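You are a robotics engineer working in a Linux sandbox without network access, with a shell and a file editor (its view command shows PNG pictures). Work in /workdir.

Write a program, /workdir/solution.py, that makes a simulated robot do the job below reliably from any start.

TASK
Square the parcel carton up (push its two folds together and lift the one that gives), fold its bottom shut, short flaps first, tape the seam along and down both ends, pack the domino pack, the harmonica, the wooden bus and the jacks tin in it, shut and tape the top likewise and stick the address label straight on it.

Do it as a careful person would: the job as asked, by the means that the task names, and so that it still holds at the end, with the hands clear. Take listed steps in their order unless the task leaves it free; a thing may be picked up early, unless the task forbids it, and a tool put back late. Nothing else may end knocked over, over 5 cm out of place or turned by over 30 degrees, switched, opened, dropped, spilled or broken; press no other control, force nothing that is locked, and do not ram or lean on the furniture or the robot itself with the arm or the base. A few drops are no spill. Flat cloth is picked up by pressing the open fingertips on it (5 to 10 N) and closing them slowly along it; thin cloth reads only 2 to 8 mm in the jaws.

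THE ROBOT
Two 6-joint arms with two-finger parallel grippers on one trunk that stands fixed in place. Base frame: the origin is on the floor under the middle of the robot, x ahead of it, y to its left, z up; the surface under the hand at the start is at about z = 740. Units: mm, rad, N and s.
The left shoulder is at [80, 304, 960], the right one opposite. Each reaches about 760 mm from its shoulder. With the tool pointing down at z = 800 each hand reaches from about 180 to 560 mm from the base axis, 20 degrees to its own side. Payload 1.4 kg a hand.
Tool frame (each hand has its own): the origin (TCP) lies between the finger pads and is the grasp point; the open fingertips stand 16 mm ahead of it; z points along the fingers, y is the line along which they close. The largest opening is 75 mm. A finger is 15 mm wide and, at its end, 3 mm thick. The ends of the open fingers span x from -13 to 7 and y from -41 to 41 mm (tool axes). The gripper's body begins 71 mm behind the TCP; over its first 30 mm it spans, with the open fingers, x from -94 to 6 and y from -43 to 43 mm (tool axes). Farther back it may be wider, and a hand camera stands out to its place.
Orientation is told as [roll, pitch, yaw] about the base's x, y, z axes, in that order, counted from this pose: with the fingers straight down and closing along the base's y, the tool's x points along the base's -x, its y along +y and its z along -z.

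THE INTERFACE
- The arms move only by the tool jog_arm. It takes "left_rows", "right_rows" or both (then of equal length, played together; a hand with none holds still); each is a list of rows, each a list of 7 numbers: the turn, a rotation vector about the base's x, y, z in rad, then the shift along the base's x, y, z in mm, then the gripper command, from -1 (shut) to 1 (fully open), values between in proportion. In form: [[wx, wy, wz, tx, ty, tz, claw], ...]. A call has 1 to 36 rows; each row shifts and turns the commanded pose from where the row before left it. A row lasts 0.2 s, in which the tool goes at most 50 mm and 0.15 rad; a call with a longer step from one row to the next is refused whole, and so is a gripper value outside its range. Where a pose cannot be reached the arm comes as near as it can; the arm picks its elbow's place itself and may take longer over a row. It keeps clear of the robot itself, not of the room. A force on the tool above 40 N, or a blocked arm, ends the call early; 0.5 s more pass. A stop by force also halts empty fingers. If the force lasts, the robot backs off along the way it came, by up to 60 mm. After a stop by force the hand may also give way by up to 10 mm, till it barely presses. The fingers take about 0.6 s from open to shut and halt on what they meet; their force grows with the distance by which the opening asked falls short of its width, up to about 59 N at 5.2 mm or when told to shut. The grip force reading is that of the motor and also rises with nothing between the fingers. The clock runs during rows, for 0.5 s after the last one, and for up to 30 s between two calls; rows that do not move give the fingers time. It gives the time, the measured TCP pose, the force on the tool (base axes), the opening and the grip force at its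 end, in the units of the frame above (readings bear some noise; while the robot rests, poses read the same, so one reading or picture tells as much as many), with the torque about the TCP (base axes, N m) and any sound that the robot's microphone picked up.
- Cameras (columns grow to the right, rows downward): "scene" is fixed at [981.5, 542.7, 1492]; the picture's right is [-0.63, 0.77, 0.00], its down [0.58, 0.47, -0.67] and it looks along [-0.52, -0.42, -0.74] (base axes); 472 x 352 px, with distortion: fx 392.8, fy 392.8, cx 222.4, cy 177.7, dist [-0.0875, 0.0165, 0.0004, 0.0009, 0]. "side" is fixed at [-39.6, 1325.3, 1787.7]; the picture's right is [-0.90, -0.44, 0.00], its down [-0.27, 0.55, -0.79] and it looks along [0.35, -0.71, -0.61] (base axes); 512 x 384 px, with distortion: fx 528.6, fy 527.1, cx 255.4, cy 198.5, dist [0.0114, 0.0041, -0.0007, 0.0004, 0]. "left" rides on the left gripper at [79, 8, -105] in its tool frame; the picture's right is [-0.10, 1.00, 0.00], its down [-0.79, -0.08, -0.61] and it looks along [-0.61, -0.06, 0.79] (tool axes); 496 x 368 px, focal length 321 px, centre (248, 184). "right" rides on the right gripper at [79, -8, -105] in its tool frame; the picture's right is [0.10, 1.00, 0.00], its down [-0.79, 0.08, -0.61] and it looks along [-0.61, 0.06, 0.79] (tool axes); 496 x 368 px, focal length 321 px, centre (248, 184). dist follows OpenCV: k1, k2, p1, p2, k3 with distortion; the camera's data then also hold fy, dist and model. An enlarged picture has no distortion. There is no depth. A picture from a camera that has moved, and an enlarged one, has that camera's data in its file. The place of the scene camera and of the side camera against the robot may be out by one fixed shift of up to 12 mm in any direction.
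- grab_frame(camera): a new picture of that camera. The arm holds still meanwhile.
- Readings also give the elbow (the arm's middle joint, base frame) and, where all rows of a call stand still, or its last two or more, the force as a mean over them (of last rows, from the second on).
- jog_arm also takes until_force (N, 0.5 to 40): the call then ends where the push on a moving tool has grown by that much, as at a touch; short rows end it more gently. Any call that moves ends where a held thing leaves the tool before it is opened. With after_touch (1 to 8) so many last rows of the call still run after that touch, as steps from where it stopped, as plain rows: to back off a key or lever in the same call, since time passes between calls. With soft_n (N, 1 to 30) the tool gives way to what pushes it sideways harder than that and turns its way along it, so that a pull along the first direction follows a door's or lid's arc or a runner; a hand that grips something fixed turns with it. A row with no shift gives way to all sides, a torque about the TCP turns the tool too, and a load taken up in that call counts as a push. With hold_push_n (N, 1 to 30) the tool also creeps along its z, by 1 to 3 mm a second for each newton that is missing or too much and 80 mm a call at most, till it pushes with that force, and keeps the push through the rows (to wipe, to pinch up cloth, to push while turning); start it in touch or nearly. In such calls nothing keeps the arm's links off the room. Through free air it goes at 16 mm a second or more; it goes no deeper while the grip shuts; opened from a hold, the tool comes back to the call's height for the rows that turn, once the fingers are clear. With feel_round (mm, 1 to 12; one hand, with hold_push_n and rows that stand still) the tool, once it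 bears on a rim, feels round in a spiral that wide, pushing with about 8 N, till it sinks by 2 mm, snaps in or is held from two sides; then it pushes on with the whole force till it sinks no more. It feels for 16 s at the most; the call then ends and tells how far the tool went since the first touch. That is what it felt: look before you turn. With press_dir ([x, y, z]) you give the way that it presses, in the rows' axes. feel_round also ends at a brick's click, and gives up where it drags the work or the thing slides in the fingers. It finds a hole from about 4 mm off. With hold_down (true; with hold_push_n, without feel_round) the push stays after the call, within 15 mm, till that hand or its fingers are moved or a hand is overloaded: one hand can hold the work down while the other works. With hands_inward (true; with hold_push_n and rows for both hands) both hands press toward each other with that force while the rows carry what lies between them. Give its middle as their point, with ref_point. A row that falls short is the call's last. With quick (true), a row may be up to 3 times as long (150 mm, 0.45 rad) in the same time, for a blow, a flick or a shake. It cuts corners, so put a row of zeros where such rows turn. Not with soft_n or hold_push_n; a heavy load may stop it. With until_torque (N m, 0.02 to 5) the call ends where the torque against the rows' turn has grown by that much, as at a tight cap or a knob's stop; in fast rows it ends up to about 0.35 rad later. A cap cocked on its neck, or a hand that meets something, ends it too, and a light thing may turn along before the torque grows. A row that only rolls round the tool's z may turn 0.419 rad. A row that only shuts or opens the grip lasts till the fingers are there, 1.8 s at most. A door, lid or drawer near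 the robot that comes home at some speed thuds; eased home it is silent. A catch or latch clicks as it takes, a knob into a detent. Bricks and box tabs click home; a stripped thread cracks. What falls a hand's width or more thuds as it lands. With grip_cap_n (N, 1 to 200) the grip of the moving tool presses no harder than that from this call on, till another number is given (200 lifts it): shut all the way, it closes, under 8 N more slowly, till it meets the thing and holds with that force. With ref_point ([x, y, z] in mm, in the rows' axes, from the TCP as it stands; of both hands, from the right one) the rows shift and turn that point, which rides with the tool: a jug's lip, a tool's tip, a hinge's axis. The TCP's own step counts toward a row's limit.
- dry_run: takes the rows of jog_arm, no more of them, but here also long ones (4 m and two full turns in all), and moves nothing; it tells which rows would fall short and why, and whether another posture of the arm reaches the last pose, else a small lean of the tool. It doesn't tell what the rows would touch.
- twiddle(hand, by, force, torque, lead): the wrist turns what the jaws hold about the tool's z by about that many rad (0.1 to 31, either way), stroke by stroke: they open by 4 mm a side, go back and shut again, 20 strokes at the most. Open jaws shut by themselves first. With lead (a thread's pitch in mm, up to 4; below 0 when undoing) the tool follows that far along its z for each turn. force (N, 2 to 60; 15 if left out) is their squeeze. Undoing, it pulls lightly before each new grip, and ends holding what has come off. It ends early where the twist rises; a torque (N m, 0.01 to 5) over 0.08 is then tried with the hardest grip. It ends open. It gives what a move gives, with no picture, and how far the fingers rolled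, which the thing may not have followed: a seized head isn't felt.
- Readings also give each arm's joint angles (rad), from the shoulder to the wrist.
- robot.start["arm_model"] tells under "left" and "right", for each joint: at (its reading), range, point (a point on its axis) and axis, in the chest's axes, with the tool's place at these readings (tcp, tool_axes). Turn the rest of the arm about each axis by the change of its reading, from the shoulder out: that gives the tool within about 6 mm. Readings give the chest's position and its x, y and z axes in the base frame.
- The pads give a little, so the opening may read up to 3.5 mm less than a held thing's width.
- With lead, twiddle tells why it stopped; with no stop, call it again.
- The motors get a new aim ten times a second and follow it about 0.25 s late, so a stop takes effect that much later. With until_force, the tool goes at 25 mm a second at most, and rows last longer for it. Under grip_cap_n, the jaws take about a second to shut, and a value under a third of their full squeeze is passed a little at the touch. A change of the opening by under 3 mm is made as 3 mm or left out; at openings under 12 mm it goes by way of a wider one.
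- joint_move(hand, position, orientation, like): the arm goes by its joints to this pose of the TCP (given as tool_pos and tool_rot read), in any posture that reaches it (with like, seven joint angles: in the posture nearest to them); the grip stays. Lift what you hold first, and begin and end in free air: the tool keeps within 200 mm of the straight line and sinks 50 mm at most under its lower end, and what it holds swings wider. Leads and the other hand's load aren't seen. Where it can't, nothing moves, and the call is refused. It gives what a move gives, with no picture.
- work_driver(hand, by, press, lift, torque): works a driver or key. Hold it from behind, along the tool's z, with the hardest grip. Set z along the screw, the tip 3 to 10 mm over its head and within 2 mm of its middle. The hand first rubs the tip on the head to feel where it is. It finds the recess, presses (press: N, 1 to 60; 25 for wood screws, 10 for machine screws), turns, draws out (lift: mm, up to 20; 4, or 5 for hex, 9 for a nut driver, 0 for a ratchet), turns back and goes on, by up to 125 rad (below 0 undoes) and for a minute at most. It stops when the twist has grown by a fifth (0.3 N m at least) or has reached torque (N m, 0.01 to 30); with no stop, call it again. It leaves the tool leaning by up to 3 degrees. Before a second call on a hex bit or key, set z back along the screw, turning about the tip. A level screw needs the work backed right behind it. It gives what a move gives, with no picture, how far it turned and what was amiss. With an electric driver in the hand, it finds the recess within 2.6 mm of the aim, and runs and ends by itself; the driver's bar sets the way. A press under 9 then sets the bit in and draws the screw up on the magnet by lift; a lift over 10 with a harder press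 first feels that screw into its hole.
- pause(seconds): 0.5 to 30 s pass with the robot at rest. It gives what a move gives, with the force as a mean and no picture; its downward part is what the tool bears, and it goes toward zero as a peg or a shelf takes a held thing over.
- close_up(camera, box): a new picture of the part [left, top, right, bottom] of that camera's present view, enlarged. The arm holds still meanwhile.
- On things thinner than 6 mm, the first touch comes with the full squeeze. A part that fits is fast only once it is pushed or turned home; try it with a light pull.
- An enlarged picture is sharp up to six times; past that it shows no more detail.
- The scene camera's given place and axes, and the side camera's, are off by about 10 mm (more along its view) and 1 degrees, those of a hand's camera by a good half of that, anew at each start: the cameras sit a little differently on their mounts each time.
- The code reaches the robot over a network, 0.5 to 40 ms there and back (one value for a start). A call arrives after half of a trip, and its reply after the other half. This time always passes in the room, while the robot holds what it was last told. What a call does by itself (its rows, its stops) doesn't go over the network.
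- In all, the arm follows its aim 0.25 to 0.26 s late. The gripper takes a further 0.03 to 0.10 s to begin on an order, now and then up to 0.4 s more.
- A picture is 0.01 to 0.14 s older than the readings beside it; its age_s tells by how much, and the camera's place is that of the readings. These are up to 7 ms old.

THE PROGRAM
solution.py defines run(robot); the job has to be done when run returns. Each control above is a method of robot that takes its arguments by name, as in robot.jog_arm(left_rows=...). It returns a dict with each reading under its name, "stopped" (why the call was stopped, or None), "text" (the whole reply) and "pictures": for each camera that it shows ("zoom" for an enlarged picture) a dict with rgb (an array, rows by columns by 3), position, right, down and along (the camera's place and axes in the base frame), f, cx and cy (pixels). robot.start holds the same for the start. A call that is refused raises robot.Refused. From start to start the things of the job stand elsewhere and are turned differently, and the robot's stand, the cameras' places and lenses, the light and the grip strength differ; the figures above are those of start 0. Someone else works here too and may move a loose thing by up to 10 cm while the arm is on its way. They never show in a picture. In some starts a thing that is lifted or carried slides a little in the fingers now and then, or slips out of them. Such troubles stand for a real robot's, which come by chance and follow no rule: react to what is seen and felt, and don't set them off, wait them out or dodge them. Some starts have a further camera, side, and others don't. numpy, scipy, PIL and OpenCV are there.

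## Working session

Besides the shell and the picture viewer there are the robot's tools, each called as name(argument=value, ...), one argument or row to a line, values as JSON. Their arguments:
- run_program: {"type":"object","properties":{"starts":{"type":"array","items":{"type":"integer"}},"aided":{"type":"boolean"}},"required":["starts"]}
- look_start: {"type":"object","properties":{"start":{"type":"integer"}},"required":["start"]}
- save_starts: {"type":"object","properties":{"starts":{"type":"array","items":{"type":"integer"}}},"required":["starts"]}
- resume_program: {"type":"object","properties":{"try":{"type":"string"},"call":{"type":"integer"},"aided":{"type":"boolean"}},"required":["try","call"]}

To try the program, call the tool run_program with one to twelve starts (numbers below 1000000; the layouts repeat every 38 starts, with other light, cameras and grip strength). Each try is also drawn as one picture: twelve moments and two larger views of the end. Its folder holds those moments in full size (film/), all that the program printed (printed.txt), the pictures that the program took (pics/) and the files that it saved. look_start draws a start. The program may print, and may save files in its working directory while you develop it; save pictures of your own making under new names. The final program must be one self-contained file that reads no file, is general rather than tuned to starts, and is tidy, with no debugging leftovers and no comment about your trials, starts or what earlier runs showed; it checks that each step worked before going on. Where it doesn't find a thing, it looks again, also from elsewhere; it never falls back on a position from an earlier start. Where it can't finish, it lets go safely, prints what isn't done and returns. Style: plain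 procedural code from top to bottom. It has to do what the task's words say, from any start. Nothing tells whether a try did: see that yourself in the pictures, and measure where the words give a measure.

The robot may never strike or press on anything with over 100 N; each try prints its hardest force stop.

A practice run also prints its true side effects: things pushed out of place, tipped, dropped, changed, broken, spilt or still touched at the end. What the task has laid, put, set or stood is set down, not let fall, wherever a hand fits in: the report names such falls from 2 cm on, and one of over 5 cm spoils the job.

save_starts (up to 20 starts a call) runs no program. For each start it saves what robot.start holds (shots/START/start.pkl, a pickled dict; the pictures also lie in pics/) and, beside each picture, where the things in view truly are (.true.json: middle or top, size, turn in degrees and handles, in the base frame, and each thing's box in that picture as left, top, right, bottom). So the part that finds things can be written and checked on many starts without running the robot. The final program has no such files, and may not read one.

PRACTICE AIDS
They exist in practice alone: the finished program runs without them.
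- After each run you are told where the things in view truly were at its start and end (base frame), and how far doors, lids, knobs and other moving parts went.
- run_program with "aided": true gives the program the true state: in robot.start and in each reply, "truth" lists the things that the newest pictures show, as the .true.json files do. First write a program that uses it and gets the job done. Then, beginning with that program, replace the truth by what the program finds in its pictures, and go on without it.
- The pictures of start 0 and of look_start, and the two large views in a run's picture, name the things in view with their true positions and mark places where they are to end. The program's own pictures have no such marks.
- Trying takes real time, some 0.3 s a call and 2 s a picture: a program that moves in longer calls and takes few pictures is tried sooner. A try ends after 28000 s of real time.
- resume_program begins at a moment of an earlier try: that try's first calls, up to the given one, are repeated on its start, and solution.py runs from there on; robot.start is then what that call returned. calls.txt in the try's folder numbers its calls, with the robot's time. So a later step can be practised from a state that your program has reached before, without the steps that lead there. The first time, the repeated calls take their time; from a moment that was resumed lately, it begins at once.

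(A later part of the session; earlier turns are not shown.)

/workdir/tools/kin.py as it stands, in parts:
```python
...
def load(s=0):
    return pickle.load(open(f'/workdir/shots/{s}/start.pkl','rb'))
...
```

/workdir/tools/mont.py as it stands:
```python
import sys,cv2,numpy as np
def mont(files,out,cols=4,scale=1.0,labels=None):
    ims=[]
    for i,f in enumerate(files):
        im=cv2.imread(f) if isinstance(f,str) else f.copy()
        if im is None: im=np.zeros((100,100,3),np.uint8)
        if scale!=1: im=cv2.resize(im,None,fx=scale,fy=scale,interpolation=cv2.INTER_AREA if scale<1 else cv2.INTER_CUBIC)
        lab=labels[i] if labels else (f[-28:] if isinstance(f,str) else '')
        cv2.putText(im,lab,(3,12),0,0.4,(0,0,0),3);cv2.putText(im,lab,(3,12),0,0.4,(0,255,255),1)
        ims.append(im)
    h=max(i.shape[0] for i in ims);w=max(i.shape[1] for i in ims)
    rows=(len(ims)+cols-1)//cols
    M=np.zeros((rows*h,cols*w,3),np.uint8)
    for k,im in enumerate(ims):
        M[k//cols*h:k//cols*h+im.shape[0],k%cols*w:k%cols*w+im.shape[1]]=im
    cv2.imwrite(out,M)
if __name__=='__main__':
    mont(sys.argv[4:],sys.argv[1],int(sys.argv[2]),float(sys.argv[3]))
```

```bash
cd /workdir; mkdir -p dev; cat > dev/lib.py <<'E'
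import numpy as np, json, pickle, cv2
from scipy.spatial.transform import Rotation as Rot
np.set_printoptions(precision=1,suppress=True,linewidth=170)
A=lambda *a: np.array(a[0] if len(a)==1 else a,float)
R0=np.diag([-1.,1,-1])
X,Y,Z=np.eye(3)
def unit(v): v=np.asarray(v,float); return v/np.linalg.norm(v)
def rv(w): return Rot.from_rotvec(w).as_matrix()
def logr(R): return Rot.from_matrix(R).as_rotvec()
def Rrpy(rpy): return Rot.from_euler('xyz',rpy).as_matrix()@R0
def rpy_of(R): return Rot.from_matrix(R@R0.T).as_euler('xyz')
def frame(z,x=None,y=None):
    z=unit(z)
    if x is not None:
        x=unit(A(x)-z*(z@A(x))); y=np.cross(z,x)
    else:
        y=unit(A(y)-z*(z@A(y))); x=np.cross(y,z)
    return np.c_[x,y,z]
BASE={'left':A(60,300,960),'right':A(60,-300,960)}
LO=A(-2.583,-1.536,0.035,-1.536,0.035,-2.059);HI=A(3.019,2.059,3.054,1.536,3.107,2.059)
L2=np.hypot(245,60);B2=np.arctan2(60,245)
def ik(h,p,R):
    """six joint angles and the margin (rad) to the nearest limit"""
    sg=-1 if h=='left' else 1
    w=A(p)-44*R[:,0]-166.3*R[:,2]-BASE[h]
    a=np.arctan2(w[1],w[0]); e=A(np.cos(a),np.sin(a),0); n=A(-e[1],e[0],0)
    z=R[:,2]; ph=np.arctan2(z@e,z[2])
    if ph<-1.0: ph+=2*np.pi
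    b=np.arcsin(np.clip(z@n,-1,1))
    r=w@e-20-74*np.sin(ph); hh=w[2]-74*np.cos(ph); D=np.hypot(r,hh)
    c=(D*D-264**2-L2**2)/(2*264*L2)
    el=np.arccos(np.clip(c,-1,1))
    q2=np.arctan2(r,hh)-np.arctan2(L2*np.sin(el),264+L2*np.cos(el))
    q3=el+B2; q4=ph-q2-q3
    Rn=rv(Z*a)@rv(Y*(ph-np.pi))@rv(X*b)@R0
    M=Rn.T@R; roll=np.arctan2(M[1,0],M[0,0])
    q=A(sg*a,q2,q3,q4,np.pi/2-sg*b,sg*roll)
    m=min((q-LO).min(),(HI-q).min(),el-0.25 if c<1 else -0.25-(c-1))
    return q,m
def fk(h,q):
    sg=-1 if h=='left' else 1
    a=sg*q[0]; ph=q[1]+q[2]+q[3]; b=(np.pi/2-q[4])*sg
    e=A(np.cos(a),np.sin(a),0)
    d=lambda t: e*np.sin(t)+Z*np.cos(t)
    sh=BASE[h]+20*e; el=sh+264*d(q[1]); wr=el+L2*d(q[1]+q[2]-B2); w5=wr+74*d(ph)
    R=rv(Z*a)@rv(Y*(ph-np.pi))@rv(X*b)@R0@rv(Z*sg*q[5])
    return w5+44*R[:,0]+166.3*R[:,2],R,(sh,el,wr,w5)
def cam_in_tool(h):
    s=1 if h=='left' else -1
    return A(79,8*s,-105),np.c_[unit([-0.10*s,1,0]),unit([-0.79,-0.08*s,-0.61]),unit([-0.61,-0.06*s,0.79])]
class Bot:
    def __init__(s,robot):
        s.r=robot;s.s=robot.start;s.cmd={};s.g={};s.truth={};s.n=0;s.log=[]
        s.upd(robot.start)
        for h in BASE: s.sync(h); s.g[h]=float(np.clip(s.s[h+'_grip_width']/37.5-1,-1,1))
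    def upd(s,r):
        if 'left_tool_pos' in r: s.s=r
        for t in r.get('truth') or []: s.truth[t['name']]=t
        s.last=r
        s.log.append({k:v for k,v in r.items() if k not in('pictures','text','arm_model')})
        return r
    def pose(s,h): return A(s.s[h+'_tool_pos']),Rrpy(s.s[h+'_tool_rot'])
    def q(s,h): return A(s.s[h+'_joint angles'])[[0,1,3,4,5,6]]
    def sync(s,h): s.cmd[h]=s.pose(h)
    def show(s,tag='',hs=('left','right')):
        r=s.s
        print(f"[{s.n}] t={r['time_s']} {tag}",'STOP '+str(r['stopped']) if r['stopped'] else '')
        for h in hs:
            p,R=s.pose(h)
            print('   ',h[0],p,'err',p-s.cmd[h][0],np.degrees(logr(R@s.cmd[h][1].T)),'F',A(r[h+'_force']),'w',r[h+'_grip_width'],r[h+'_gripper_force'])
        for l in r['text'].split('\n'):
            if not l.startswith(('left_','right_','chest','time_s','left joints','right joints')): print('    !',l)
    def call(s,name,**k):
        s.n+=1
        return s.upd(getattr(s.r,name)(**k))
    def path(s,tag='',v=40,w=0.12,wait=0,quiet=False,**k):
        """left=/right=: list of (p,R[,g]) waypoints (same count)"""
        W={h:k.pop(h) for h in list(BASE) if h in k}
        rows={h:[] for h in W};cur={h:s.cmd[h] for h in W};poses={h:[] for h in W}
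        for i in range(len(next(iter(W.values())))):
            d={};n=1
            for h in W:
                wp=W[h][i];p=cur[h][0] if wp[0] is None else A(wp[0]);R=cur[h][1] if wp[1] is None else wp[1]
                if len(wp)>2: s.g[h]=wp[2]
                d[h]=(logr(R@cur[h][1].T),p-cur[h][0])
                n=max(n,int(np.ceil(max(np.linalg.norm(d[h][0])/w,np.linalg.norm(d[h][1])/v)-1e-6)))
                m=ik(h,p,R)
                if m[1]<0: print('   UNREACH',h,p,m[0].round(2).tolist(),round(m[1],2))
            for h in W:
                for j in range(1,n+1):
                    rows[h].append([float(x) for x in np.r_[d[h][0]/n,d[h][1]/n,s.g[h]]])
                    poses[h].append((cur[h][0]+d[h][1]*j/n,rv(d[h][0]*j/n)@cur[h][1]))
                cur[h]=poses[h][-1]
        for h in W:
            rows[h]+=[[0]*6+[float(s.g[h])]]*wait;poses[h]+=[cur[h]]*wait
        N=len(rows[h])
        for i in range(0,N,36):
            r=s.call('jog_arm',**{h+'_rows':rows[h][i:i+36] for h in W},**k)
            for h in W: s.cmd[h]=poses[h][min(i+35,N-1)]
            if r['stopped']:
                if not quiet: s.show(tag,list(W))
                for h in W: s.sync(h)
                return r
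        if not quiet: s.show(tag,list(W))
        return r
    def go(s,h,p=None,R=None,g=None,**k):
        return s.path(**{h:[(p,R) if g is None else (p,R,g)]},**k)
    def by(s,h,d,**k): return s.go(h,s.cmd[h][0]+A(d),**k)
    def grip(s,h,g,**k): return s.go(h,g=g,wait=k.pop('wait',3),**k)
    def jm(s,h,p,R,tag=''):
        q,m=ik(h,p,R)
        r=s.call('joint_move',hand=h,position=[float(x) for x in p],orientation=[float(x) for x in rpy_of(R)],like=[float(x) for x in np.insert(q,2,0)])
        s.cmd[h]=(A(p),R);s.show(tag+' jm',[h]);return r
    def pic(s,c,name=None):
        p=s.call('grab_frame',camera=c)['pictures'][c]
        if name: s.save(p,name)
        return p
    def save(s,p,name):
        cv2.imwrite(name+'.png',p['rgb'][:,:,::-1]);pickle.dump((p,dict(s.truth),s.log[-1],{k:v for k,v in s.s.items() if k!='pictures'}),open(name+'.pkl','wb'))
    def caminfo(s,c):
        if c in BASE:
            p,R=s.pose(c);t,C=cam_in_tool(c);C=R@C
            return dict(position=p+R@t,right=C[:,0],down=C[:,1],along=C[:,2],f=321.4,cx=248,cy=184,size=(496,368))
        return s.fixed[c]
    def zoom(s,c,P,rad,name=None):
        k=s.caminfo(c);d=A(P)-k['position'];zz=d@k['along']
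        u=k['cx']+k['f']*(d@k['right'])/zz;v=k['cy']+k['f']*(d@k['down'])/zz
        W,H=k['size'] if 'size' in k else k['rgb'].shape[1::-1]
        hh=min(k['f']*rad/zz,H/2);ww=hh*W/H
        u=np.clip(u,ww,W-ww);v=np.clip(v,hh,H-hh)
        p=s.call('close_up',camera=c,box=[int(u-ww),int(v-hh),int(u+ww),int(v+hh)])['pictures']['zoom']
        if name: s.save(p,name)
        return p
def look_pose(h,target,dist,az,el,uv=(248,110),roll=0):
    """tool pose that has the target at pixel uv, seen from direction (az,el) in degrees"""
    az,el=np.radians([az,el]);d=A(np.cos(az)*np.cos(el),np.sin(az)*np.cos(el),-np.sin(el))
    t,C=cam_in_tool(h);ray=unit(C@A((uv[0]-248)/321.4,(uv[1]-184)/321.4,1))
    F1=frame(ray,y=Y);F2=frame(d,y=A(-np.sin(az),np.cos(az),0))
    R=rv(d*roll)@F2@F1.T
    return A(target)-d*dist-R@t,R
def start(robot,s0=None):
    b=Bot(robot)
    src=robot.start if s0 is None else pickle.load(open(f'/workdir/shots/{s0}/start.pkl','rb'))
    b.fixed={c:src['pictures'][c] for c in('scene','side') if c in src['pictures']}
    return b
E
cat > /tmp/t.py <<'E'
import sys;sys.path.insert(0,'/workdir/dev')
from lib import *
np.set_printoptions(precision=3)
for s in (0,3):
  d=pickle.load(open(f'/workdir/shots/{s}/start.pkl','rb'))
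  for h in BASE:
    print(ik(h,A(d[h+'_tool_pos']),Rrpy(d[h+'_tool_rot'])),d[h+'_joint angles'])
print(ik('left',A(561.7, 98.2, 1047.6),Rrpy([0.005, -0.693, -0.009])),[0.44, 0.777, 0.0, 0.564, 1.157, 1.845, 0.34])
print(fk('left',A(0.44, 0.777, 0.564, 1.157, 1.845, 0.34)))
for az in (-90,-45,0,45,90,135,180):
  for el in (15,30,45,60,80):
    p,R=look_pose('right',[530,-230,778],260,az,el)
    print(az,el,p.round(),ik('right',p,R))
E
python3 /tmp/t.py; python3 - <<'E'
import json,glob
for s in (1,14,29):
  T={}
  for f in glob.glob(f'/workdir/shots/{s}/pics/*.true.json'):
    for t in json.load(open(f))['things']: T[t['name']]=t
  print(s,[ (k,v.get('centre'),v.get('handles')) for k,v in T.items() if 'gun' in k or 'feeder' in k])
E
```

```text
(array([-0.198,  0.246,  1.605,  1.286,  1.577, -0.203]), np.float64(0.2502953436963975)) [-0.197, 0.246, 0.0, 1.604, 1.286, 1.576, -0.202]
(array([0.801, 0.36 , 1.454, 1.321, 1.564, 0.796]), np.float64(0.21481956968947724)) [0.801, 0.361, 0.0, 1.454, 1.321, 1.566, 0.796]
(array([-0.763,  0.062,  1.818,  1.257,  1.579, -0.758]), np.float64(0.2790876124372641)) [-0.764, 0.061, 0.0, 1.819, 1.257, 1.578, -0.759]
(array([0.592, 0.363, 1.451, 1.331, 1.575, 0.585]), np.float64(0.20532192971600915)) [0.592, 0.363, 0.0, 1.45, 1.332, 1.574, 0.585]
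(array([0.44 , 0.779, 0.56 , 1.159, 1.846, 0.34 ]), np.float64(0.06940219249977864)) [0.44, 0.777, 0.0, 0.564, 1.157, 1.845, 0.34]
(array([ 561.427,   98.097, 1047.139]), array([[-0.77 ,  0.007,  0.638],
       [ 0.008,  1.   , -0.001],
       [-0.638,  0.004, -0.77 ]]), (array([ 78.095, 291.481, 960.   ]), array([ 245.566,  212.639, 1148.237]), array([ 449.038,  116.848, 1262.466]), array([ 489.214,   97.934, 1203.27 ])))
-90 15 [ 533. -110.  839.] (array([0.544, 1.433, 0.24 , 2.06 , 2.263, 2.368]), np.float64(-0.8249067143554409))
-90 30 [ 533. -130.  868.] (array([0.448, 1.317, 0.24 , 1.919, 2.099, 2.139]), np.float64(-0.5412287461013763))
-90 45 [ 533. -157.  891.] (array([0.322, 1.231, 0.24 , 1.823, 1.893, 1.941]), np.float64(-0.32078656869485656))
-90 60 [ 533. -188.  906.] (array([0.172, 0.991, 0.642, 1.56 , 1.655, 1.764]), np.float64(-0.024445909599734916))
-90 80 [ 533. -235.  912.] (array([-0.041,  0.923,  0.824,  1.444,  1.315,  1.536]), np.float64(0.09204533763586031))
-45 15 [ 447. -143.  839.] (array([0.624, 0.591, 1.747, 0.668, 2.441, 1.381]), np.float64(0.6661890583046097))
-45 30 [ 461. -157.  868.] (array([0.48 , 0.552, 1.594, 0.828, 2.167, 1.242]), np.float64(0.708427852377008))
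-45 45 [ 480. -176.  891.] (array([0.325, 0.634, 1.326, 1.053, 1.903, 1.113]), np.float64(0.48271149055768836))
-45 60 [ 503. -199.  906.] (array([0.18 , 0.866, 0.873, 1.381, 1.667, 0.983]), np.float64(0.1553745541034186))
-45 80 [ 535. -231.  912.] (array([0.023, 1.256, 0.24 , 1.852, 1.412, 0.804]), np.float64(-0.6204904870885763))
0 15 [ 410. -227.  839.] (array([ 0.302,  0.101,  2.591, -0.398,  1.838,  0.216]), np.float64(0.46279805827761544))
0 30 [ 430. -227.  868.] (array([0.247, 0.162, 2.192, 0.194, 1.748, 0.221]), np.float64(0.8617929387316345))
0 45 [ 457. -227.  891.] (array([0.203, 0.397, 1.703, 0.701, 1.677, 0.208]), np.float64(0.8346091454630176))
0 60 [ 488. -227.  906.] (array([0.169, 0.777, 1.03 , 1.25 , 1.623, 0.186]), np.float64(0.28642352614944766))
0 80 [ 535. -227.  912.] (array([0.139, 1.273, 0.24 , 1.889, 1.572, 0.151]), np.float64(-0.8619398032979431))
45 15 [ 443. -313.  839.] (array([-0.251,  0.286,  2.279, -0.008,  0.873, -0.784]), np.float64(0.7748761955136461))
45 30 [ 457. -299.  868.] (array([-0.106,  0.298,  1.994,  0.402,  1.131, -0.761]), np.float64(1.0601287182913277))
45 45 [ 476. -280.  891.] (array([ 0.031,  0.456,  1.613,  0.785,  1.359, -0.7  ]), np.float64(0.7509338794216538))
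45 60 [ 499. -257.  906.] (array([ 0.145,  0.753,  1.072,  1.22 ,  1.546, -0.62 ]), np.float64(0.31552737966281086))
45 80 [ 531. -225.  912.] (array([ 0.258,  1.259,  0.24 ,  1.848,  1.731, -0.499]), np.float64(-0.6708980920420058))
90 15 [ 527. -350.  839.] (array([-0.313,  1.113,  0.805,  1.528,  0.734, -1.986]), np.float64(0.0075268999598796515))
90 30 [ 527. -330.  868.] (array([-0.192,  0.895,  1.006,  1.332,  0.96 , -1.763]), np.float64(0.20449994968184781))
90 45 [ 527. -303.  891.] (array([-0.042,  0.795,  1.053,  1.27 ,  1.216, -1.585]), np.float64(0.26559323086702813))
90 60 [ 527. -272.  906.] (array([ 0.123,  0.801,  0.988,  1.304,  1.484, -1.427]), np.float64(0.23178486995227177))
90 80 [ 527. -225.  912.] (array([ 0.332,  1.   ,  0.679,  1.512,  1.826, -1.22 ]), np.float64(0.02394025052673543))
135 15 [ 613. -317.  839.] (array([-0.146,  1.46 ,  0.24 ,  2.191,  1.061, -2.672]), np.float64(-1.5240488286524663))
135 30 [ 599. -303.  868.] (array([-0.084,  1.347,  0.24 ,  2.027,  1.159, -2.512]), np.float64(-1.0258095659725903))
135 45 [ 580. -284.  891.] (array([ 0.002,  1.251,  0.24 ,  1.879,  1.296, -2.363]), np.float64(-0.539541106449003))
135 60 [ 557. -261.  906.] (array([ 0.116,  0.906,  0.8  ,  1.464,  1.476, -2.223]), np.float64(-0.16410062148072857))
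135 80 [ 525. -229.  912.] (array([ 0.308,  0.567,  1.435,  0.986,  1.781, -2.052]), np.float64(0.006580471818242728))
180 15 [ 650. -233.  839.] (array([ 0.089,  1.48 ,  0.24 ,  2.295,  1.465, -3.067]), np.float64(-2.270698690720009))
180 30 [ 630. -233.  868.] (array([ 0.098,  1.376,  0.24 ,  2.136,  1.478, -3.044]), np.float64(-1.5992300823587788))
180 45 [ 603. -233.  891.] (array([ 0.11 ,  1.278,  0.24 ,  1.971,  1.496, -3.021]), np.float64(-0.9620700042620429))
180 60 [ 572. -233.  906.] (array([ 0.127,  1.035,  0.56 ,  1.633,  1.523, -2.998]), np.float64(-0.9386605026071222))
180 80 [ 525. -233.  912.] (array([ 0.161,  0.405,  1.685,  0.792,  1.575, -2.969]), np.float64(-0.9098677531131374))
1 [('red tape gun', [395.0, -223.0, 778.0], [[302.0, -244.0, 778.0]]), ('label feeder', [513.0, 388.0, 786.0], None)]
14 [('label feeder', [459.0, 353.0, 786.0], None)]
29 [('red tape gun', [384.0, -374.0, 778.0], [[291.0, -394.0, 778.0]]), ('label feeder', [503.0, 237.0, 786.0], None)]
```

```bash
cd /workdir; cat > solution.py <<'E'
import sys;sys.path.insert(0,'/workdir/dev')
from lib import *
def run(robot):
    b=start(robot)
    G=A(495,-215,778)
    for i,(az,el,tg,rad,dist) in enumerate([(0,65,A(450,-220,778),110,270),(-80,75,A(510,-225,778),55,230),(80,40,A(510,-225,778),55,240),(-60,35,A(500,-225,778),70,240),(80,25,A(400,-225,778),120,270),(-60,30,A(380,-225,778),120,270)]):
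        p,R=look_pose('right',tg,dist,az,el)
        b.path(right=[(p+30*Z,R),(p,R)],tag='look')
        b.zoom('right',tg,rad,f'g{i}')
        b.by('right',[0,0,50],quiet=True)
    b.go('right',[300,-300,950],R0)
    for i,(az,el,tg,rad,dist) in enumerate([(0,60,A(480,388,824),80,240),(0,15,A(460,388,810),70,260),(-60,25,A(460,388,810),70,240),(-70,30,A(412,260,755),70,240),(-30,25,A(300,200,755),70,240)]):
        p,R=look_pose('left',tg,dist,az,el)
        b.path(left=[(p+30*Z,R),(p,R)],tag='look')
        b.zoom('left',tg,rad,f'f{i}')
        b.by('left',[0,0,50],quiet=True)
    b.go('left',[480,130,1020],Rrpy([0,-0.75,0]))
    b.pic('left','s0')
    b.zoom('scene',G,70,'sc')
E
```

```text
(no output)
```

run_program(
  starts=[1],
  aided=true,
)

```text
start 1: the program ran to its end; ended at 49 s after 37 calls; force stops 0; side effects: none; picture: runs/004_start1/film.png
truly, at the start (base frame, mm): parcel carton middle [412.0, 153.0, 751.0], turned -90.0 degrees; domino pack middle [276.0, 484.0, 763.0], turned -69.0 degrees; parcel carton inside top [372.0, 153.0, 827.0], turned -90.0 degrees; harmonica middle [267.0, 301.0, 759.0], turned 162.0 degrees; wooden bus middle [389.0, -360.0, 764.0], turned -149.0 degrees; jacks tin middle [372.0, 358.0, 763.0], turned -80.0 degrees; address label middle [480.0, 388.0, 824.0], turned -90.0 degrees; red tape gun middle [395.0, -223.0, 778.0], turned 2.0 degrees; label feeder middle [513.0, 388.0, 786.0], turned -90.0 degrees; parcel carton left bottom flap middle [332.0, 188.0, 757.0], turned to 0.0 degrees (shut 90.0, open 0.0); teal painting shirt middle [381.0, 679.0, 772.0], its own corners (two of the hem, then the upper outer ends) [[296.0, 665.0, 742.0], [373.0, 683.0, 741.0], [429.0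, 581.0, 741.0], [324.0, 753.0, 741.0]], the middle of its top edge [471.0, 652.0, 742.0], 20% lying open; parcel carton left wall middle [412.0, 188.0, 757.0], turned to 2.0 degrees (shut 90.0, open 0.0); parcel carton front bottom flap middle [328.0, 153.0, 751.0], turned to 0.0 degrees (shut 90.0, open 0.0); parcel carton right bottom flap middle [332.0, -32.0, 753.0], turned to -0.0 degrees (shut 90.0, open 0.0); parcel carton right wall middle [412.0, -32.0, 753.0], turned to 2.0 degrees (shut 90.0, open 0.0); parcel carton left top flap middle [492.0, 188.0, 757.0], turned to 0.0 degrees (shut 90.0, open 0.0)
truly, at the end (base frame, mm): parcel carton middle [412.0, 153.0, 751.0], turned -90.0 degrees; domino pack middle [276.0, 484.0, 763.0], turned -69.0 degrees; parcel carton inside top [372.0, 153.0, 827.0], turned -90.0 degrees; harmonica middle [267.0, 301.0, 759.0], turned 162.0 degrees; wooden bus middle [389.0, -360.0, 764.0], turned -149.0 degrees; jacks tin middle [372.0, 358.0, 763.0], turned -80.0 degrees; address label middle [480.0, 388.0, 824.0], turned -90.0 degrees; parcel carton left bottom flap middle [332.0, 188.0, 757.0], turned to 0.0 degrees (shut 90.0, open 0.0); parcel carton front bottom flap middle [328.0, 153.0, 751.0], turned to 0.0 degrees (shut 90.0, open 0.0); parcel carton left wall middle [412.0, 188.0, 757.0], turned to 2.0 degrees (shut 90.0, open 0.0); red tape gun middle [395.0, -223.0, 778.0], turned 2.0 degrees; packing board middle [412.0, 78.0, 744.0], turned -90.0 degrees; parcel carton left top flap middle [492.0, 188.0, 757.0], turned to 0.0 degrees (shut 90.0, open 0.0); parcel carton back bottom flap middle [328.0, 3.0, 760.0], turned to 0.0 degrees (shut 90.0, open 0.0); parcel carton front top flap middle [496.0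, 153.0, 751.0], turned to 0.0 degrees (shut 90.0, open 0.0); label feeder middle [513.0, 388.0, 786.0], turned -90.0 degrees
truly, parts that move: parcel carton left bottom flap turns from 90 (shut) to 0 (open) degrees: 0 at the start, 0 to 0 on the way, 0 at the end; parcel carton left wall turns from 90 (shut) to 0 (open) degrees: 2 at the start, 2 to 2 on the way, 2 at the end; parcel carton front bottom flap turns from 90 (shut) to 0 (open) degrees: 0 at the start, 0 to 0 on the way, 0 at the end; parcel carton right bottom flap turns from 90 (shut) to 0 (open) degrees: -0 at the start, -0 to -0 on the way, -0 at the end; parcel carton right wall turns from 90 (shut) to 0 (open) degrees: 2 at the start, 2 to 2 on the way, 2 at the end; parcel carton left top flap turns from 90 (shut) to 0 (open) degrees: 0 at the start, 0 to 0 on the way, 0 at the end; parcel carton right top flap turns from 90 (shut) to 0 (open) degrees: -0 at the start, -0 to -0 on the way, -0 at the end; parcel carton back wall turns from 90 (shut) to 0 (open) degrees: 178 at the start, 178 to 178 on the way, 178 at the end
[1] t=1.7 look 
    r [ 415.8 -216.4  917.6] err [ 0.3  0.8 -0.3] [0.4 0.1 0.4] F [ 0.4 -0.7  1.4] w 75.0 0.0
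[4] t=5.8 look 
    r [ 510.9 -227.5  882.6] err [-2.  -2.3 -0.5] [-0.2  0.1  0.1] F [ 2.9 -0.4  0.1] w 75.0 0.0
   UNREACH right [ 512.9 -225.2  933.1] [0.01, 0.9, 0.76, 1.55, 1.41, 1.42] -0.01
[7] t=12.3 look 
    r [ 494.9 -290.1  873.6] err [-0.7  0.8  2.7] [-0.4  0.2 -0.2] F [-0.1  0.4  0.5] w 75.0 0.1
[10] t=18.2 look 
    r [ 464.1 -157.6  867.6] err [-0.7  0.8  2.9] [0.2 0.6 0.3] F [0.5 0.  0.2] w 75.0 0.0
[13] t=24.0 look 
    r [ 375.7 -338.2  865.9] err [-1.4  0.9  2.9] [-0.3  0.2 -0.1] F [0.1 0.3 1. ] w 75.0 0.0
[16] t=29.9 look 
    r [ 328.3 -129.8  875.5] err [ 0.1 -0.2  2.7] [ 0.1 -0.   0.4] F [-0.1 -0.6  0.8] w 75.0 0.1
[19] t=33.6  
    r [ 299.4 -298.8  951.5] err [-0.6  1.2  1.5] [ 0.1  0.1 -0.2] F [-1.5  0.3 -0.8] w 75.0 0.0
[20] t=35.3 look 
    l [448.9 384.4 934.6] err [ 0.5 -0.8  0.2] [-0.1  0.2 -0.2] F [1.8 0.3 0.9] w 75.0 0.1
[23] t=38.4 look 
    l [340.9 385.4 872.9] err [0.6 0.2 2. ] [0.  0.3 0.2] F [-0.2 -0.3  1.8] w 75.0 0.0
[26] t=41.9 look 
    l [414.9 461.5 884.9] err [ 1.9 -2.3  2.6] [-0.2 -0.1  0.1] F [-0.6 -0.3  1. ] w 75.0 0.1
[29] t=44.4 look 
    l [380.6 333.5 834.5] err [-0.6 -3.1 -0.3] [-0.2 -0.2 -0.2] F [-1.3 -0.8 -0.5] w 75.0 0.0
[32] t=47.1 look 
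    l [232.1 252.6 859. ] err [10.7 10.4 31.7] [ 0.4  1.  -4.2] F [-0.9 -0.7  2.5] w 75.0 0.1
    ! left hand out of reach, approached as far as the arm can: row 6 (row 6: the arm would meet the robot's body; short by 18.0 mm and 0.07 rad)
[35] t=48.6  
    l [238.6 251.4 882.5] err [-241.4  121.4 -137.5] [  2.1   2.3 -32.1] F [-1.  -0.2 -0.6] w 75.0 0.0
    ! left hand out of reach, approached as far as the arm can: row 1 (row 1: the arm would meet the robot's body; short by 39.0 mm and 0.052 rad)
```

```bash
cd /workdir; R=$(ls -d runs/* | tail -1); cat $R/printed.txt; python3 tools/mont.py v/a.png 3 1.3 $R/g*.png;python3 tools/mont.py v/b.png 3 1.3 $R/f?.png $R/s0.png
```

```text
[1] t=1.7 look 
    r [ 415.8 -216.4  917.6] err [ 0.3  0.8 -0.3] [0.4 0.1 0.4] F [ 0.4 -0.7  1.4] w 75.0 0.0
[4] t=5.8 look 
    r [ 510.9 -227.5  882.6] err [-2.  -2.3 -0.5] [-0.2  0.1  0.1] F [ 2.9 -0.4  0.1] w 75.0 0.0
   UNREACH right [ 512.9 -225.2  933.1] [0.01, 0.9, 0.76, 1.55, 1.41, 1.42] -0.01
[7] t=12.3 look 
    r [ 494.9 -290.1  873.6] err [-0.7  0.8  2.7] [-0.4  0.2 -0.2] F [-0.1  0.4  0.5] w 75.0 0.1
[10] t=18.2 look 
    r [ 464.1 -157.6  867.6] err [-0.7  0.8  2.9] [0.2 0.6 0.3] F [0.5 0.  0.2] w 75.0 0.0
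[13] t=24.0 look 
    r [ 375.7 -338.2  865.9] err [-1.4  0.9  2.9] [-0.3  0.2 -0.1] F [0.1 0.3 1. ] w 75.0 0.0
[16] t=29.9 look 
    r [ 328.3 -129.8  875.5] err [ 0.1 -0.2  2.7] [ 0.1 -0.   0.4] F [-0.1 -0.6  0.8] w 75.0 0.1
[19] t=33.6  
    r [ 299.4 -298.8  951.5] err [-0.6  1.2  1.5] [ 0.1  0.1 -0.2] F [-1.5  0.3 -0.8] w 75.0 0.0
[20] t=35.3 look 
    l [448.9 384.4 934.6] err [ 0.5 -0.8  0.2] [-0.1  0.2 -0.2] F [1.8 0.3 0.9] w 75.0 0.1
[23] t=38.4 look 
    l [340.9 385.4 872.9] err [0.6 0.2 2. ] [0.  0.3 0.2] F [-0.2 -0.3  1.8] w 75.0 0.0
[26] t=41.9 look 
    l [414.9 461.5 884.9] err [ 1.9 -2.3  2.6] [-0.2 -0.1  0.1] F [-0.6 -0.3  1. ] w 75.0 0.1
[29] t=44.4 look 
    l [380.6 333.5 834.5] err [-0.6 -3.1 -0.3] [-0.2 -0.2 -0.2] F [-1.3 -0.8 -0.5] w 75.0 0.0
[32] t=47.1 look 
    l [232.1 252.6 859. ] err [10.7 10.4 31.7] [ 0.4  1.  -4.2] F [-0.9 -0.7  2.5] w 75.0 0.1
    ! left hand out of reach, approached as far as the arm can: row 6 (row 6: the arm would meet the robot's body; short by 18.0 mm and 0.07 rad)
[35] t=48.6  
    l [238.6 251.4 882.5] err [-241.4  121.4 -137.5] [  2.1   2.3 -32.1] F [-1.  -0.2 -0.6] w 75.0 0.0
    ! left hand out of reach, approached as far as the arm can: row 1 (row 1: the arm would meet the robot's body; short by 39.0 mm and 0.052 rad)
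```

View /workdir/v/a.png

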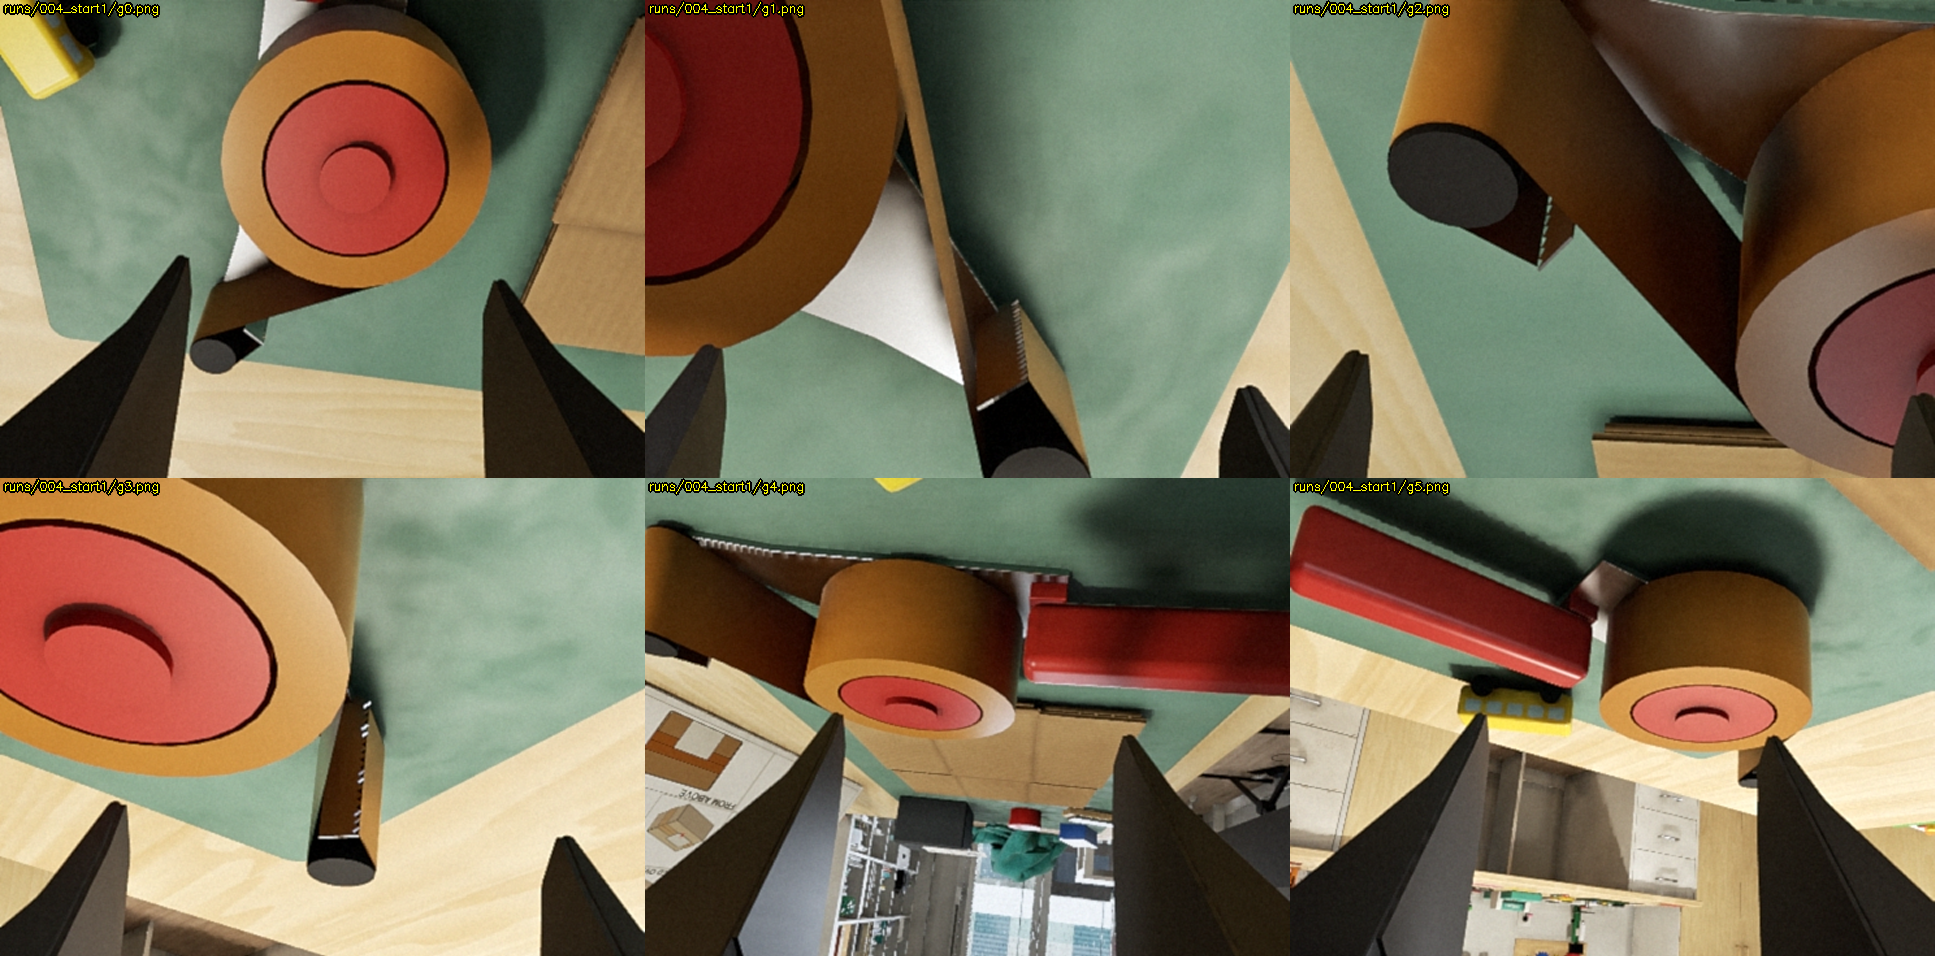

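View /workdir/v/b.png

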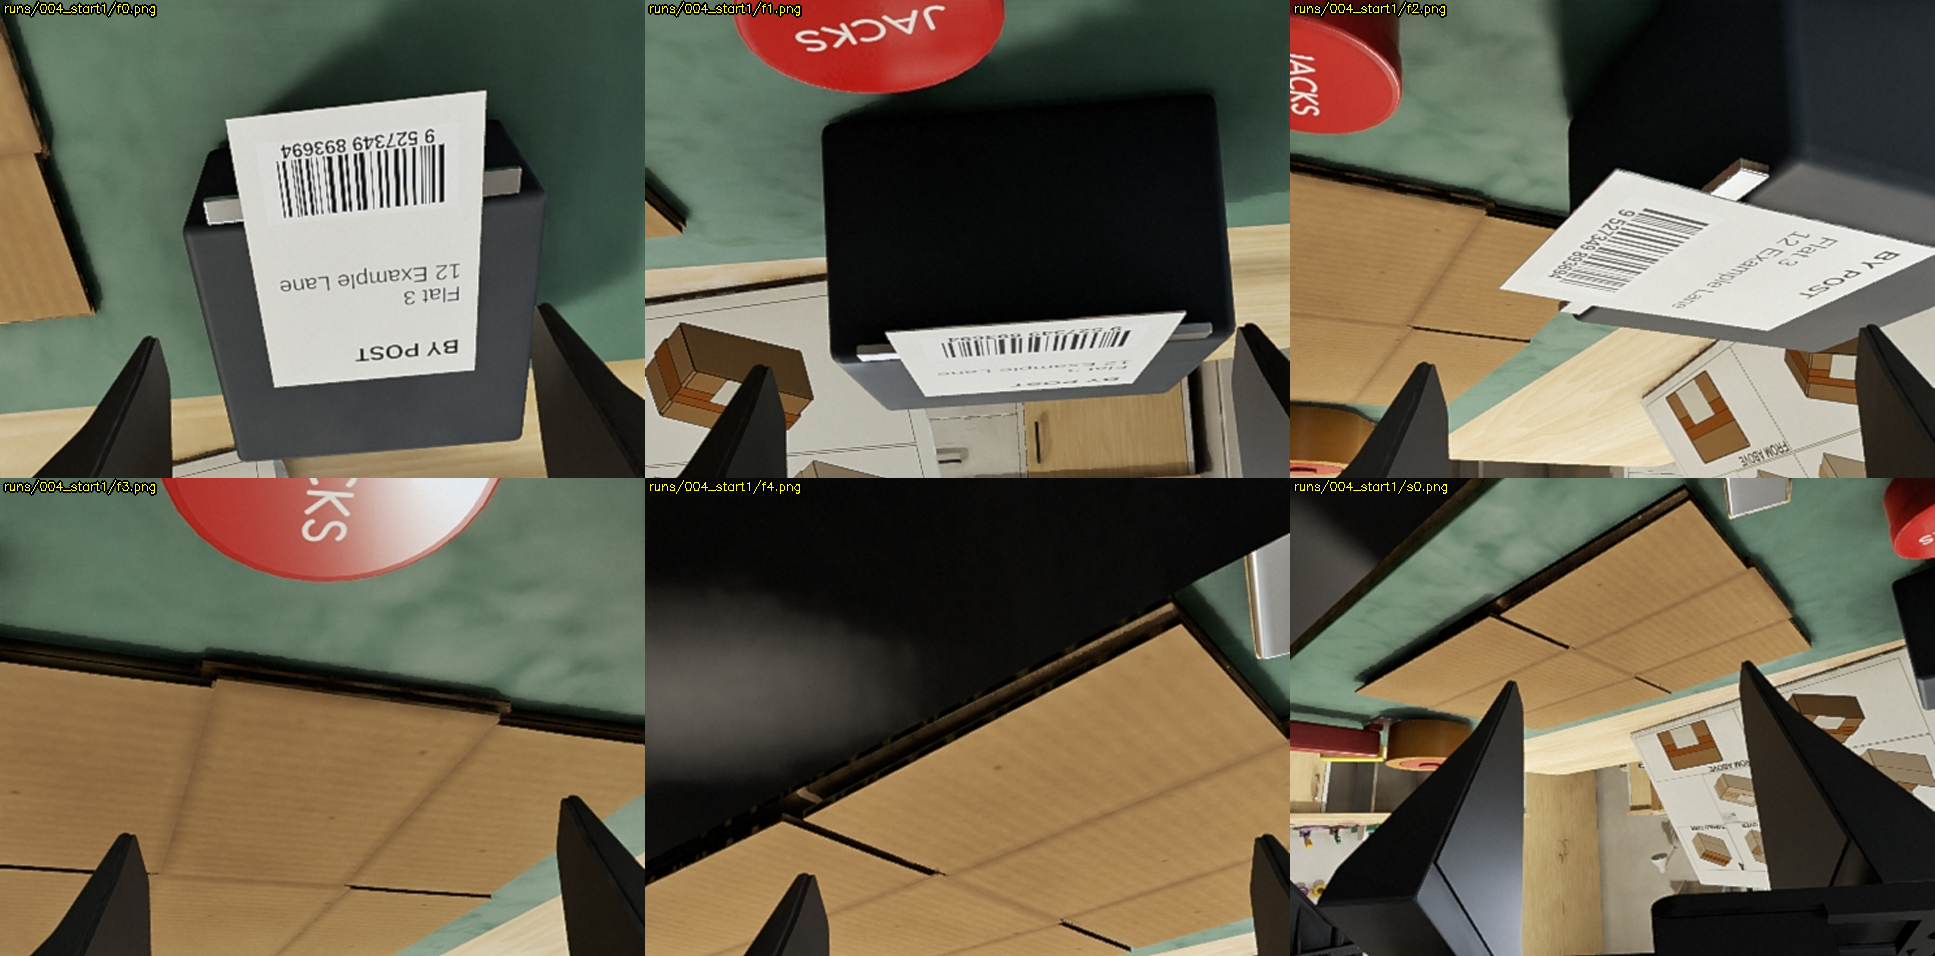

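```bash
cd /workdir; cat >> dev/lib.py <<'E'
def tr(b,cams=('scene',),tag=''):
    b.truth={}
    for c in cams: b.pic(c)
    o=[]
    for n,t in b.truth.items():
        if 'carton' in n:
            n=n.replace('parcel carton','').strip()
            if 'now' in t: o.append(f"{n}={t['now']:.0f}")
            elif 'centre' in t: o.append(f"C{t['centre']} yaw{t['yaw']} tilt{t['tilt']}")
    print('  TRUTH',tag,'; '.join(sorted(o)))
def touch(b,h,d,f=5,**k):
    r=b.by(h,d,v=5,until_force=f,**k);return b.pose(h)[0]
E
cat > solution.py <<'E'
import sys;sys.path.insert(0,'/workdir/dev')
from lib import *
def run(robot):
    b=start(robot)
    RL=Rrpy([-0.45,0,0]);RR=Rrpy([0.2,0,0])
    b.path(left=[([412,290,850],RL,-1),([412,290,785],RL)],right=[([412,-130,900],RR,-1),([412,-130,785],RR)])
    pl=touch(b,'left',[0,0,-40]);pr=touch(b,'right',[0,0,-40])
    b.path(left=[(pl+[0,0,2],RL)],right=[(pr+[0,0,2],RR)])
    b.pic('left');b.pic('right')
    b.go('left',[412,274,pl[2]+2],v=5)
    tr(b)
    p=touch(b,'right',[0,40,0],8)
    tr(b)
    b.pic('left');b.pic('right')
    for a0,a1 in((0,10),(10,30),(30,60),(60,85)):
        b.path(right=[(p+[0,4+150*(1-np.cos(a)),150*np.sin(a)-a*8],RR) for a in np.radians(np.linspace(a0,a1,6)[1:])],v=10)
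        tr(b)
    b.by('right',[0,-80,0],v=10);tr(b,('scene','side'))
    b.call('pause',seconds=10);tr(b)
E
```

```text
(no output)
```

run_program(
  starts=[1],
  aided=true,
)

```text
start 1: the program ran to its end; ended at 30 s after 25 calls; force stops 0; side effects: none; picture: runs/005_start1/film.png
truly, at the start (base frame, mm): parcel carton middle [412.0, 153.0, 751.0], turned -90.0 degrees; domino pack middle [276.0, 484.0, 763.0], turned -69.0 degrees; parcel carton inside top [372.0, 153.0, 827.0], turned -90.0 degrees; harmonica middle [267.0, 301.0, 759.0], turned 162.0 degrees; wooden bus middle [389.0, -360.0, 764.0], turned -149.0 degrees; jacks tin middle [372.0, 358.0, 763.0], turned -80.0 degrees; address label middle [480.0, 388.0, 824.0], turned -90.0 degrees; red tape gun middle [395.0, -223.0, 778.0], turned 2.0 degrees; label feeder middle [513.0, 388.0, 786.0], turned -90.0 degrees; parcel carton left bottom flap middle [332.0, 188.0, 757.0], turned to 0.0 degrees (shut 90.0, open 0.0); teal painting shirt middle [381.0, 679.0, 772.0], its own corners (two of the hem, then the upper outer ends) [[296.0, 665.0, 742.0], [373.0, 683.0, 741.0], [429.0, 581.0, 741.0], [324.0, 753.0, 741.0]], the middle of its top edge [471.0, 652.0, 742.0], 20% lying open; parcel carton left wall middle [412.0, 188.0, 757.0], turned to 2.0 degrees (shut 90.0, open 0.0); parcel carton front bottom flap middle [328.0, 153.0, 751.0], turned to 0.0 degrees (shut 90.0, open 0.0); parcel carton right bottom flap middle [332.0, -32.0, 753.0], turned to -0.0 degrees (shut 90.0, open 0.0); parcel carton right wall middle [412.0, -32.0, 753.0], turned to 2.0 degrees (shut 90.0, open 0.0); parcel carton left top flap middle [492.0, 188.0, 757.0], turned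 to 0.0 degrees (shut 90.0, open 0.0)
truly, at the end (base frame, mm): parcel carton middle [411.0, 171.0, 751.0], turned -90.0 degrees; domino pack middle [276.0, 484.0, 763.0], turned -69.0 degrees; parcel carton inside top [371.0, 171.0, 827.0], turned -90.0 degrees; harmonica middle [267.0, 304.0, 759.0], turned 166.0 degrees; wooden bus middle [389.0, -360.0, 764.0], turned -149.0 degrees; jacks tin middle [372.0, 358.0, 763.0], turned -80.0 degrees; address label middle [480.0, 388.0, 824.0], turned -90.0 degrees; parcel carton left wall middle [411.0, 206.0, 757.0], turned to 2.0 degrees (shut 90.0, open 0.0); parcel carton left top flap middle [491.0, 206.0, 757.0], turned to 0.0 degrees (shut 90.0, open 0.0); parcel carton left bottom flap middle [331.0, 206.0, 757.0], turned to 0.0 degrees (shut 90.0, open 0.0); parcel carton front top flap middle [495.0, 171.0, 751.0], turned to 0.0 degrees (shut 90.0, open 0.0); parcel carton front bottom flap middle [327.0, 171.0, 751.0], turned to 0.0 degrees (shut 90.0, open 0.0); parcel carton back wall middle [411.0, 21.0, 760.0], turned to 178.0 degrees (shut 90.0, open 0.0); label feeder middle [513.0, 388.0, 786.0], turned -90.0 degrees; parcel carton back top flap middle [495.0, 21.0, 760.0], turned to 0.0 degrees (shut 90.0, open 0.0); parcel carton back bottom flap middle [327.0, 21.0, 760.0], turned to 0.0 degrees (shut 90.0, open 0.0)
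truly, parts that move: parcel carton left bottom flap turns from 90 (shut) to 0 (open) degrees: 0 at the start, 0 to 0 on the way, 0 at the end; parcel carton left wall turns from 90 (shut) to 0 (open) degrees: 2 at the start, 2 to 2 on the way, 2 at the end; parcel carton front bottom flap turns from 90 (shut) to 0 (open) degrees: 0 at the start, 0 to 0 on the way, 0 at the end; parcel carton right bottom flap turns from 90 (shut) to 0 (open) degrees: -0 at the start, -0 to -0 on the way, -0 at the end; parcel carton right wall turns from 90 (shut) to 0 (open) degrees: 2 at the start, 2 to 2 on the way, 2 at the end; parcel carton left top flap turns from 90 (shut) to 0 (open) degrees: 0 at the start, 0 to 0 on the way, 0 at the end; parcel carton right top flap turns from 90 (shut) to 0 (open) degrees: -0 at the start, -0 to -0 on the way, -0 at the end; parcel carton back wall turns from 90 (shut) to 0 (open) degrees: 178 at the start, 178 to 178 on the way, 178 at the end
ded pose now lies on the row's line, as far along as the tool got
[4] t=6.0  
    l [411.9 286.8 791.5] err [-0.4  0.6 -0.8] [ 0.1  0.4 -0.2] F [ 0.7 -0.3 -0.4] w 0.0 43.2
    r [ 412.4 -129.7  766.5] err [ 0.3 -0.7 -1.1] [ 0.  -0.1  0.3] F [ 2.9 -0.4 -0.2] w 0.0 43.9
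[7] t=7.2  
    l [410.6 273.9 790.9] err [-1.4 -0.1 -1.4] [ 0.1  0.8 -0.3] F [ 2.2  0.8 -1.3] w 0.0 43.7
  TRUTH  C[412.0, 153.0, 751.0] yaw-90.0 tilt0; back wall=178; front bottom flap=0; front top flap=0; left bottom flap=0; left top flap=0; left wall=2; right bottom flap=-0; right wall=2
[9] t=9.3  
    r [412.8 -92.6 767.7] err [ 0.7 -3.6  0.1] [-0.6 -0.3  0.2] F [-2.3 -0.8  1. ] w 0.0 43.8
  TRUTH  C[411.0, 170.0, 751.0] yaw-90.0 tilt0; back top flap=0; back wall=178; front top flap=0; left bottom flap=0; left top flap=0; left wall=2; right bottom flap=-0; right wall=2
[13] t=10.9  
    r [412.8 -90.  789.3] err [ 0.  -3.7 -3.1] [-0.6 -0.   0.1] F [-0.7 -1.2 -0.4] w 0.0 43.9
  TRUTH  C[411.0, 171.0, 751.0] yaw-90.0 tilt0; back wall=178; front bottom flap=0; front top flap=0; left bottom flap=0; left top flap=0; left wall=2; right bottom flap=-0; right wall=2
[15] t=12.5  
    r [414.3 -71.  836.5] err [ 1.5 -2.5 -2. ] [-0.5 -0.1  0.2] F [-1.5 -1.1 -0.8] w 0.0 43.7
  TRUTH  C[411.0, 171.0, 751.0] yaw-90.0 tilt0; back top flap=0; back wall=178; front bottom flap=0; front top flap=0; left bottom flap=0; left top flap=0; left wall=2; right bottom flap=-0; right wall=2
[17] t=15.0  
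    r [412.8 -15.1 889.6] err [ 0.  -1.5  0.4] [-0.2 -0.3  0.2] F [-3.1 -1.9 -1. ] w 0.0 43.1
  TRUTH  C[411.0, 171.0, 751.0] yaw-90.0 tilt0; back top flap=0; back wall=178; front bottom flap=0; front top flap=0; left bottom flap=0; left top flap=0; left wall=2; right wall=2
[19] t=17.6  
    r [413.4  47.5 906.4] err [ 0.6 -0.8  1.1] [-0.2 -0.2  0.2] F [-3.2 -2.4 -1.6] w 0.0 43.4
  TRUTH  C[411.0, 171.0, 751.0] yaw-90.0 tilt0; back wall=178; front bottom flap=0; front top flap=0; left bottom flap=0; left top flap=0; left wall=2; right wall=2
[21] t=19.7  
    r [412.4 -33.1 903. ] err [-0.4 -1.4 -2.3] [-1.   0.1 -0.4] F [3.  1.9 0.6] w 0.0 43.4
  TRUTH  C[411.0, 171.0, 751.0] yaw-90.0 tilt0; back wall=178; front bottom flap=0; front top flap=0; left bottom flap=0; left top flap=0; left wall=2; right bottom flap=-0; right wall=2
  TRUTH  C[411.0, 171.0, 751.0] yaw-90.0 tilt0; back wall=178; front bottom flap=0; front top flap=0; left bottom flap=0; left top flap=0; left wall=2; right bottom flap=-0; right wall=2
```

```bash
cd /workdir; R=$(ls -d runs/* | tail -1); python3 tools/mont.py v/a.png 4 1 $(ls $R/pics/*.png | tail -n +5)
```

```text
(no output)
```

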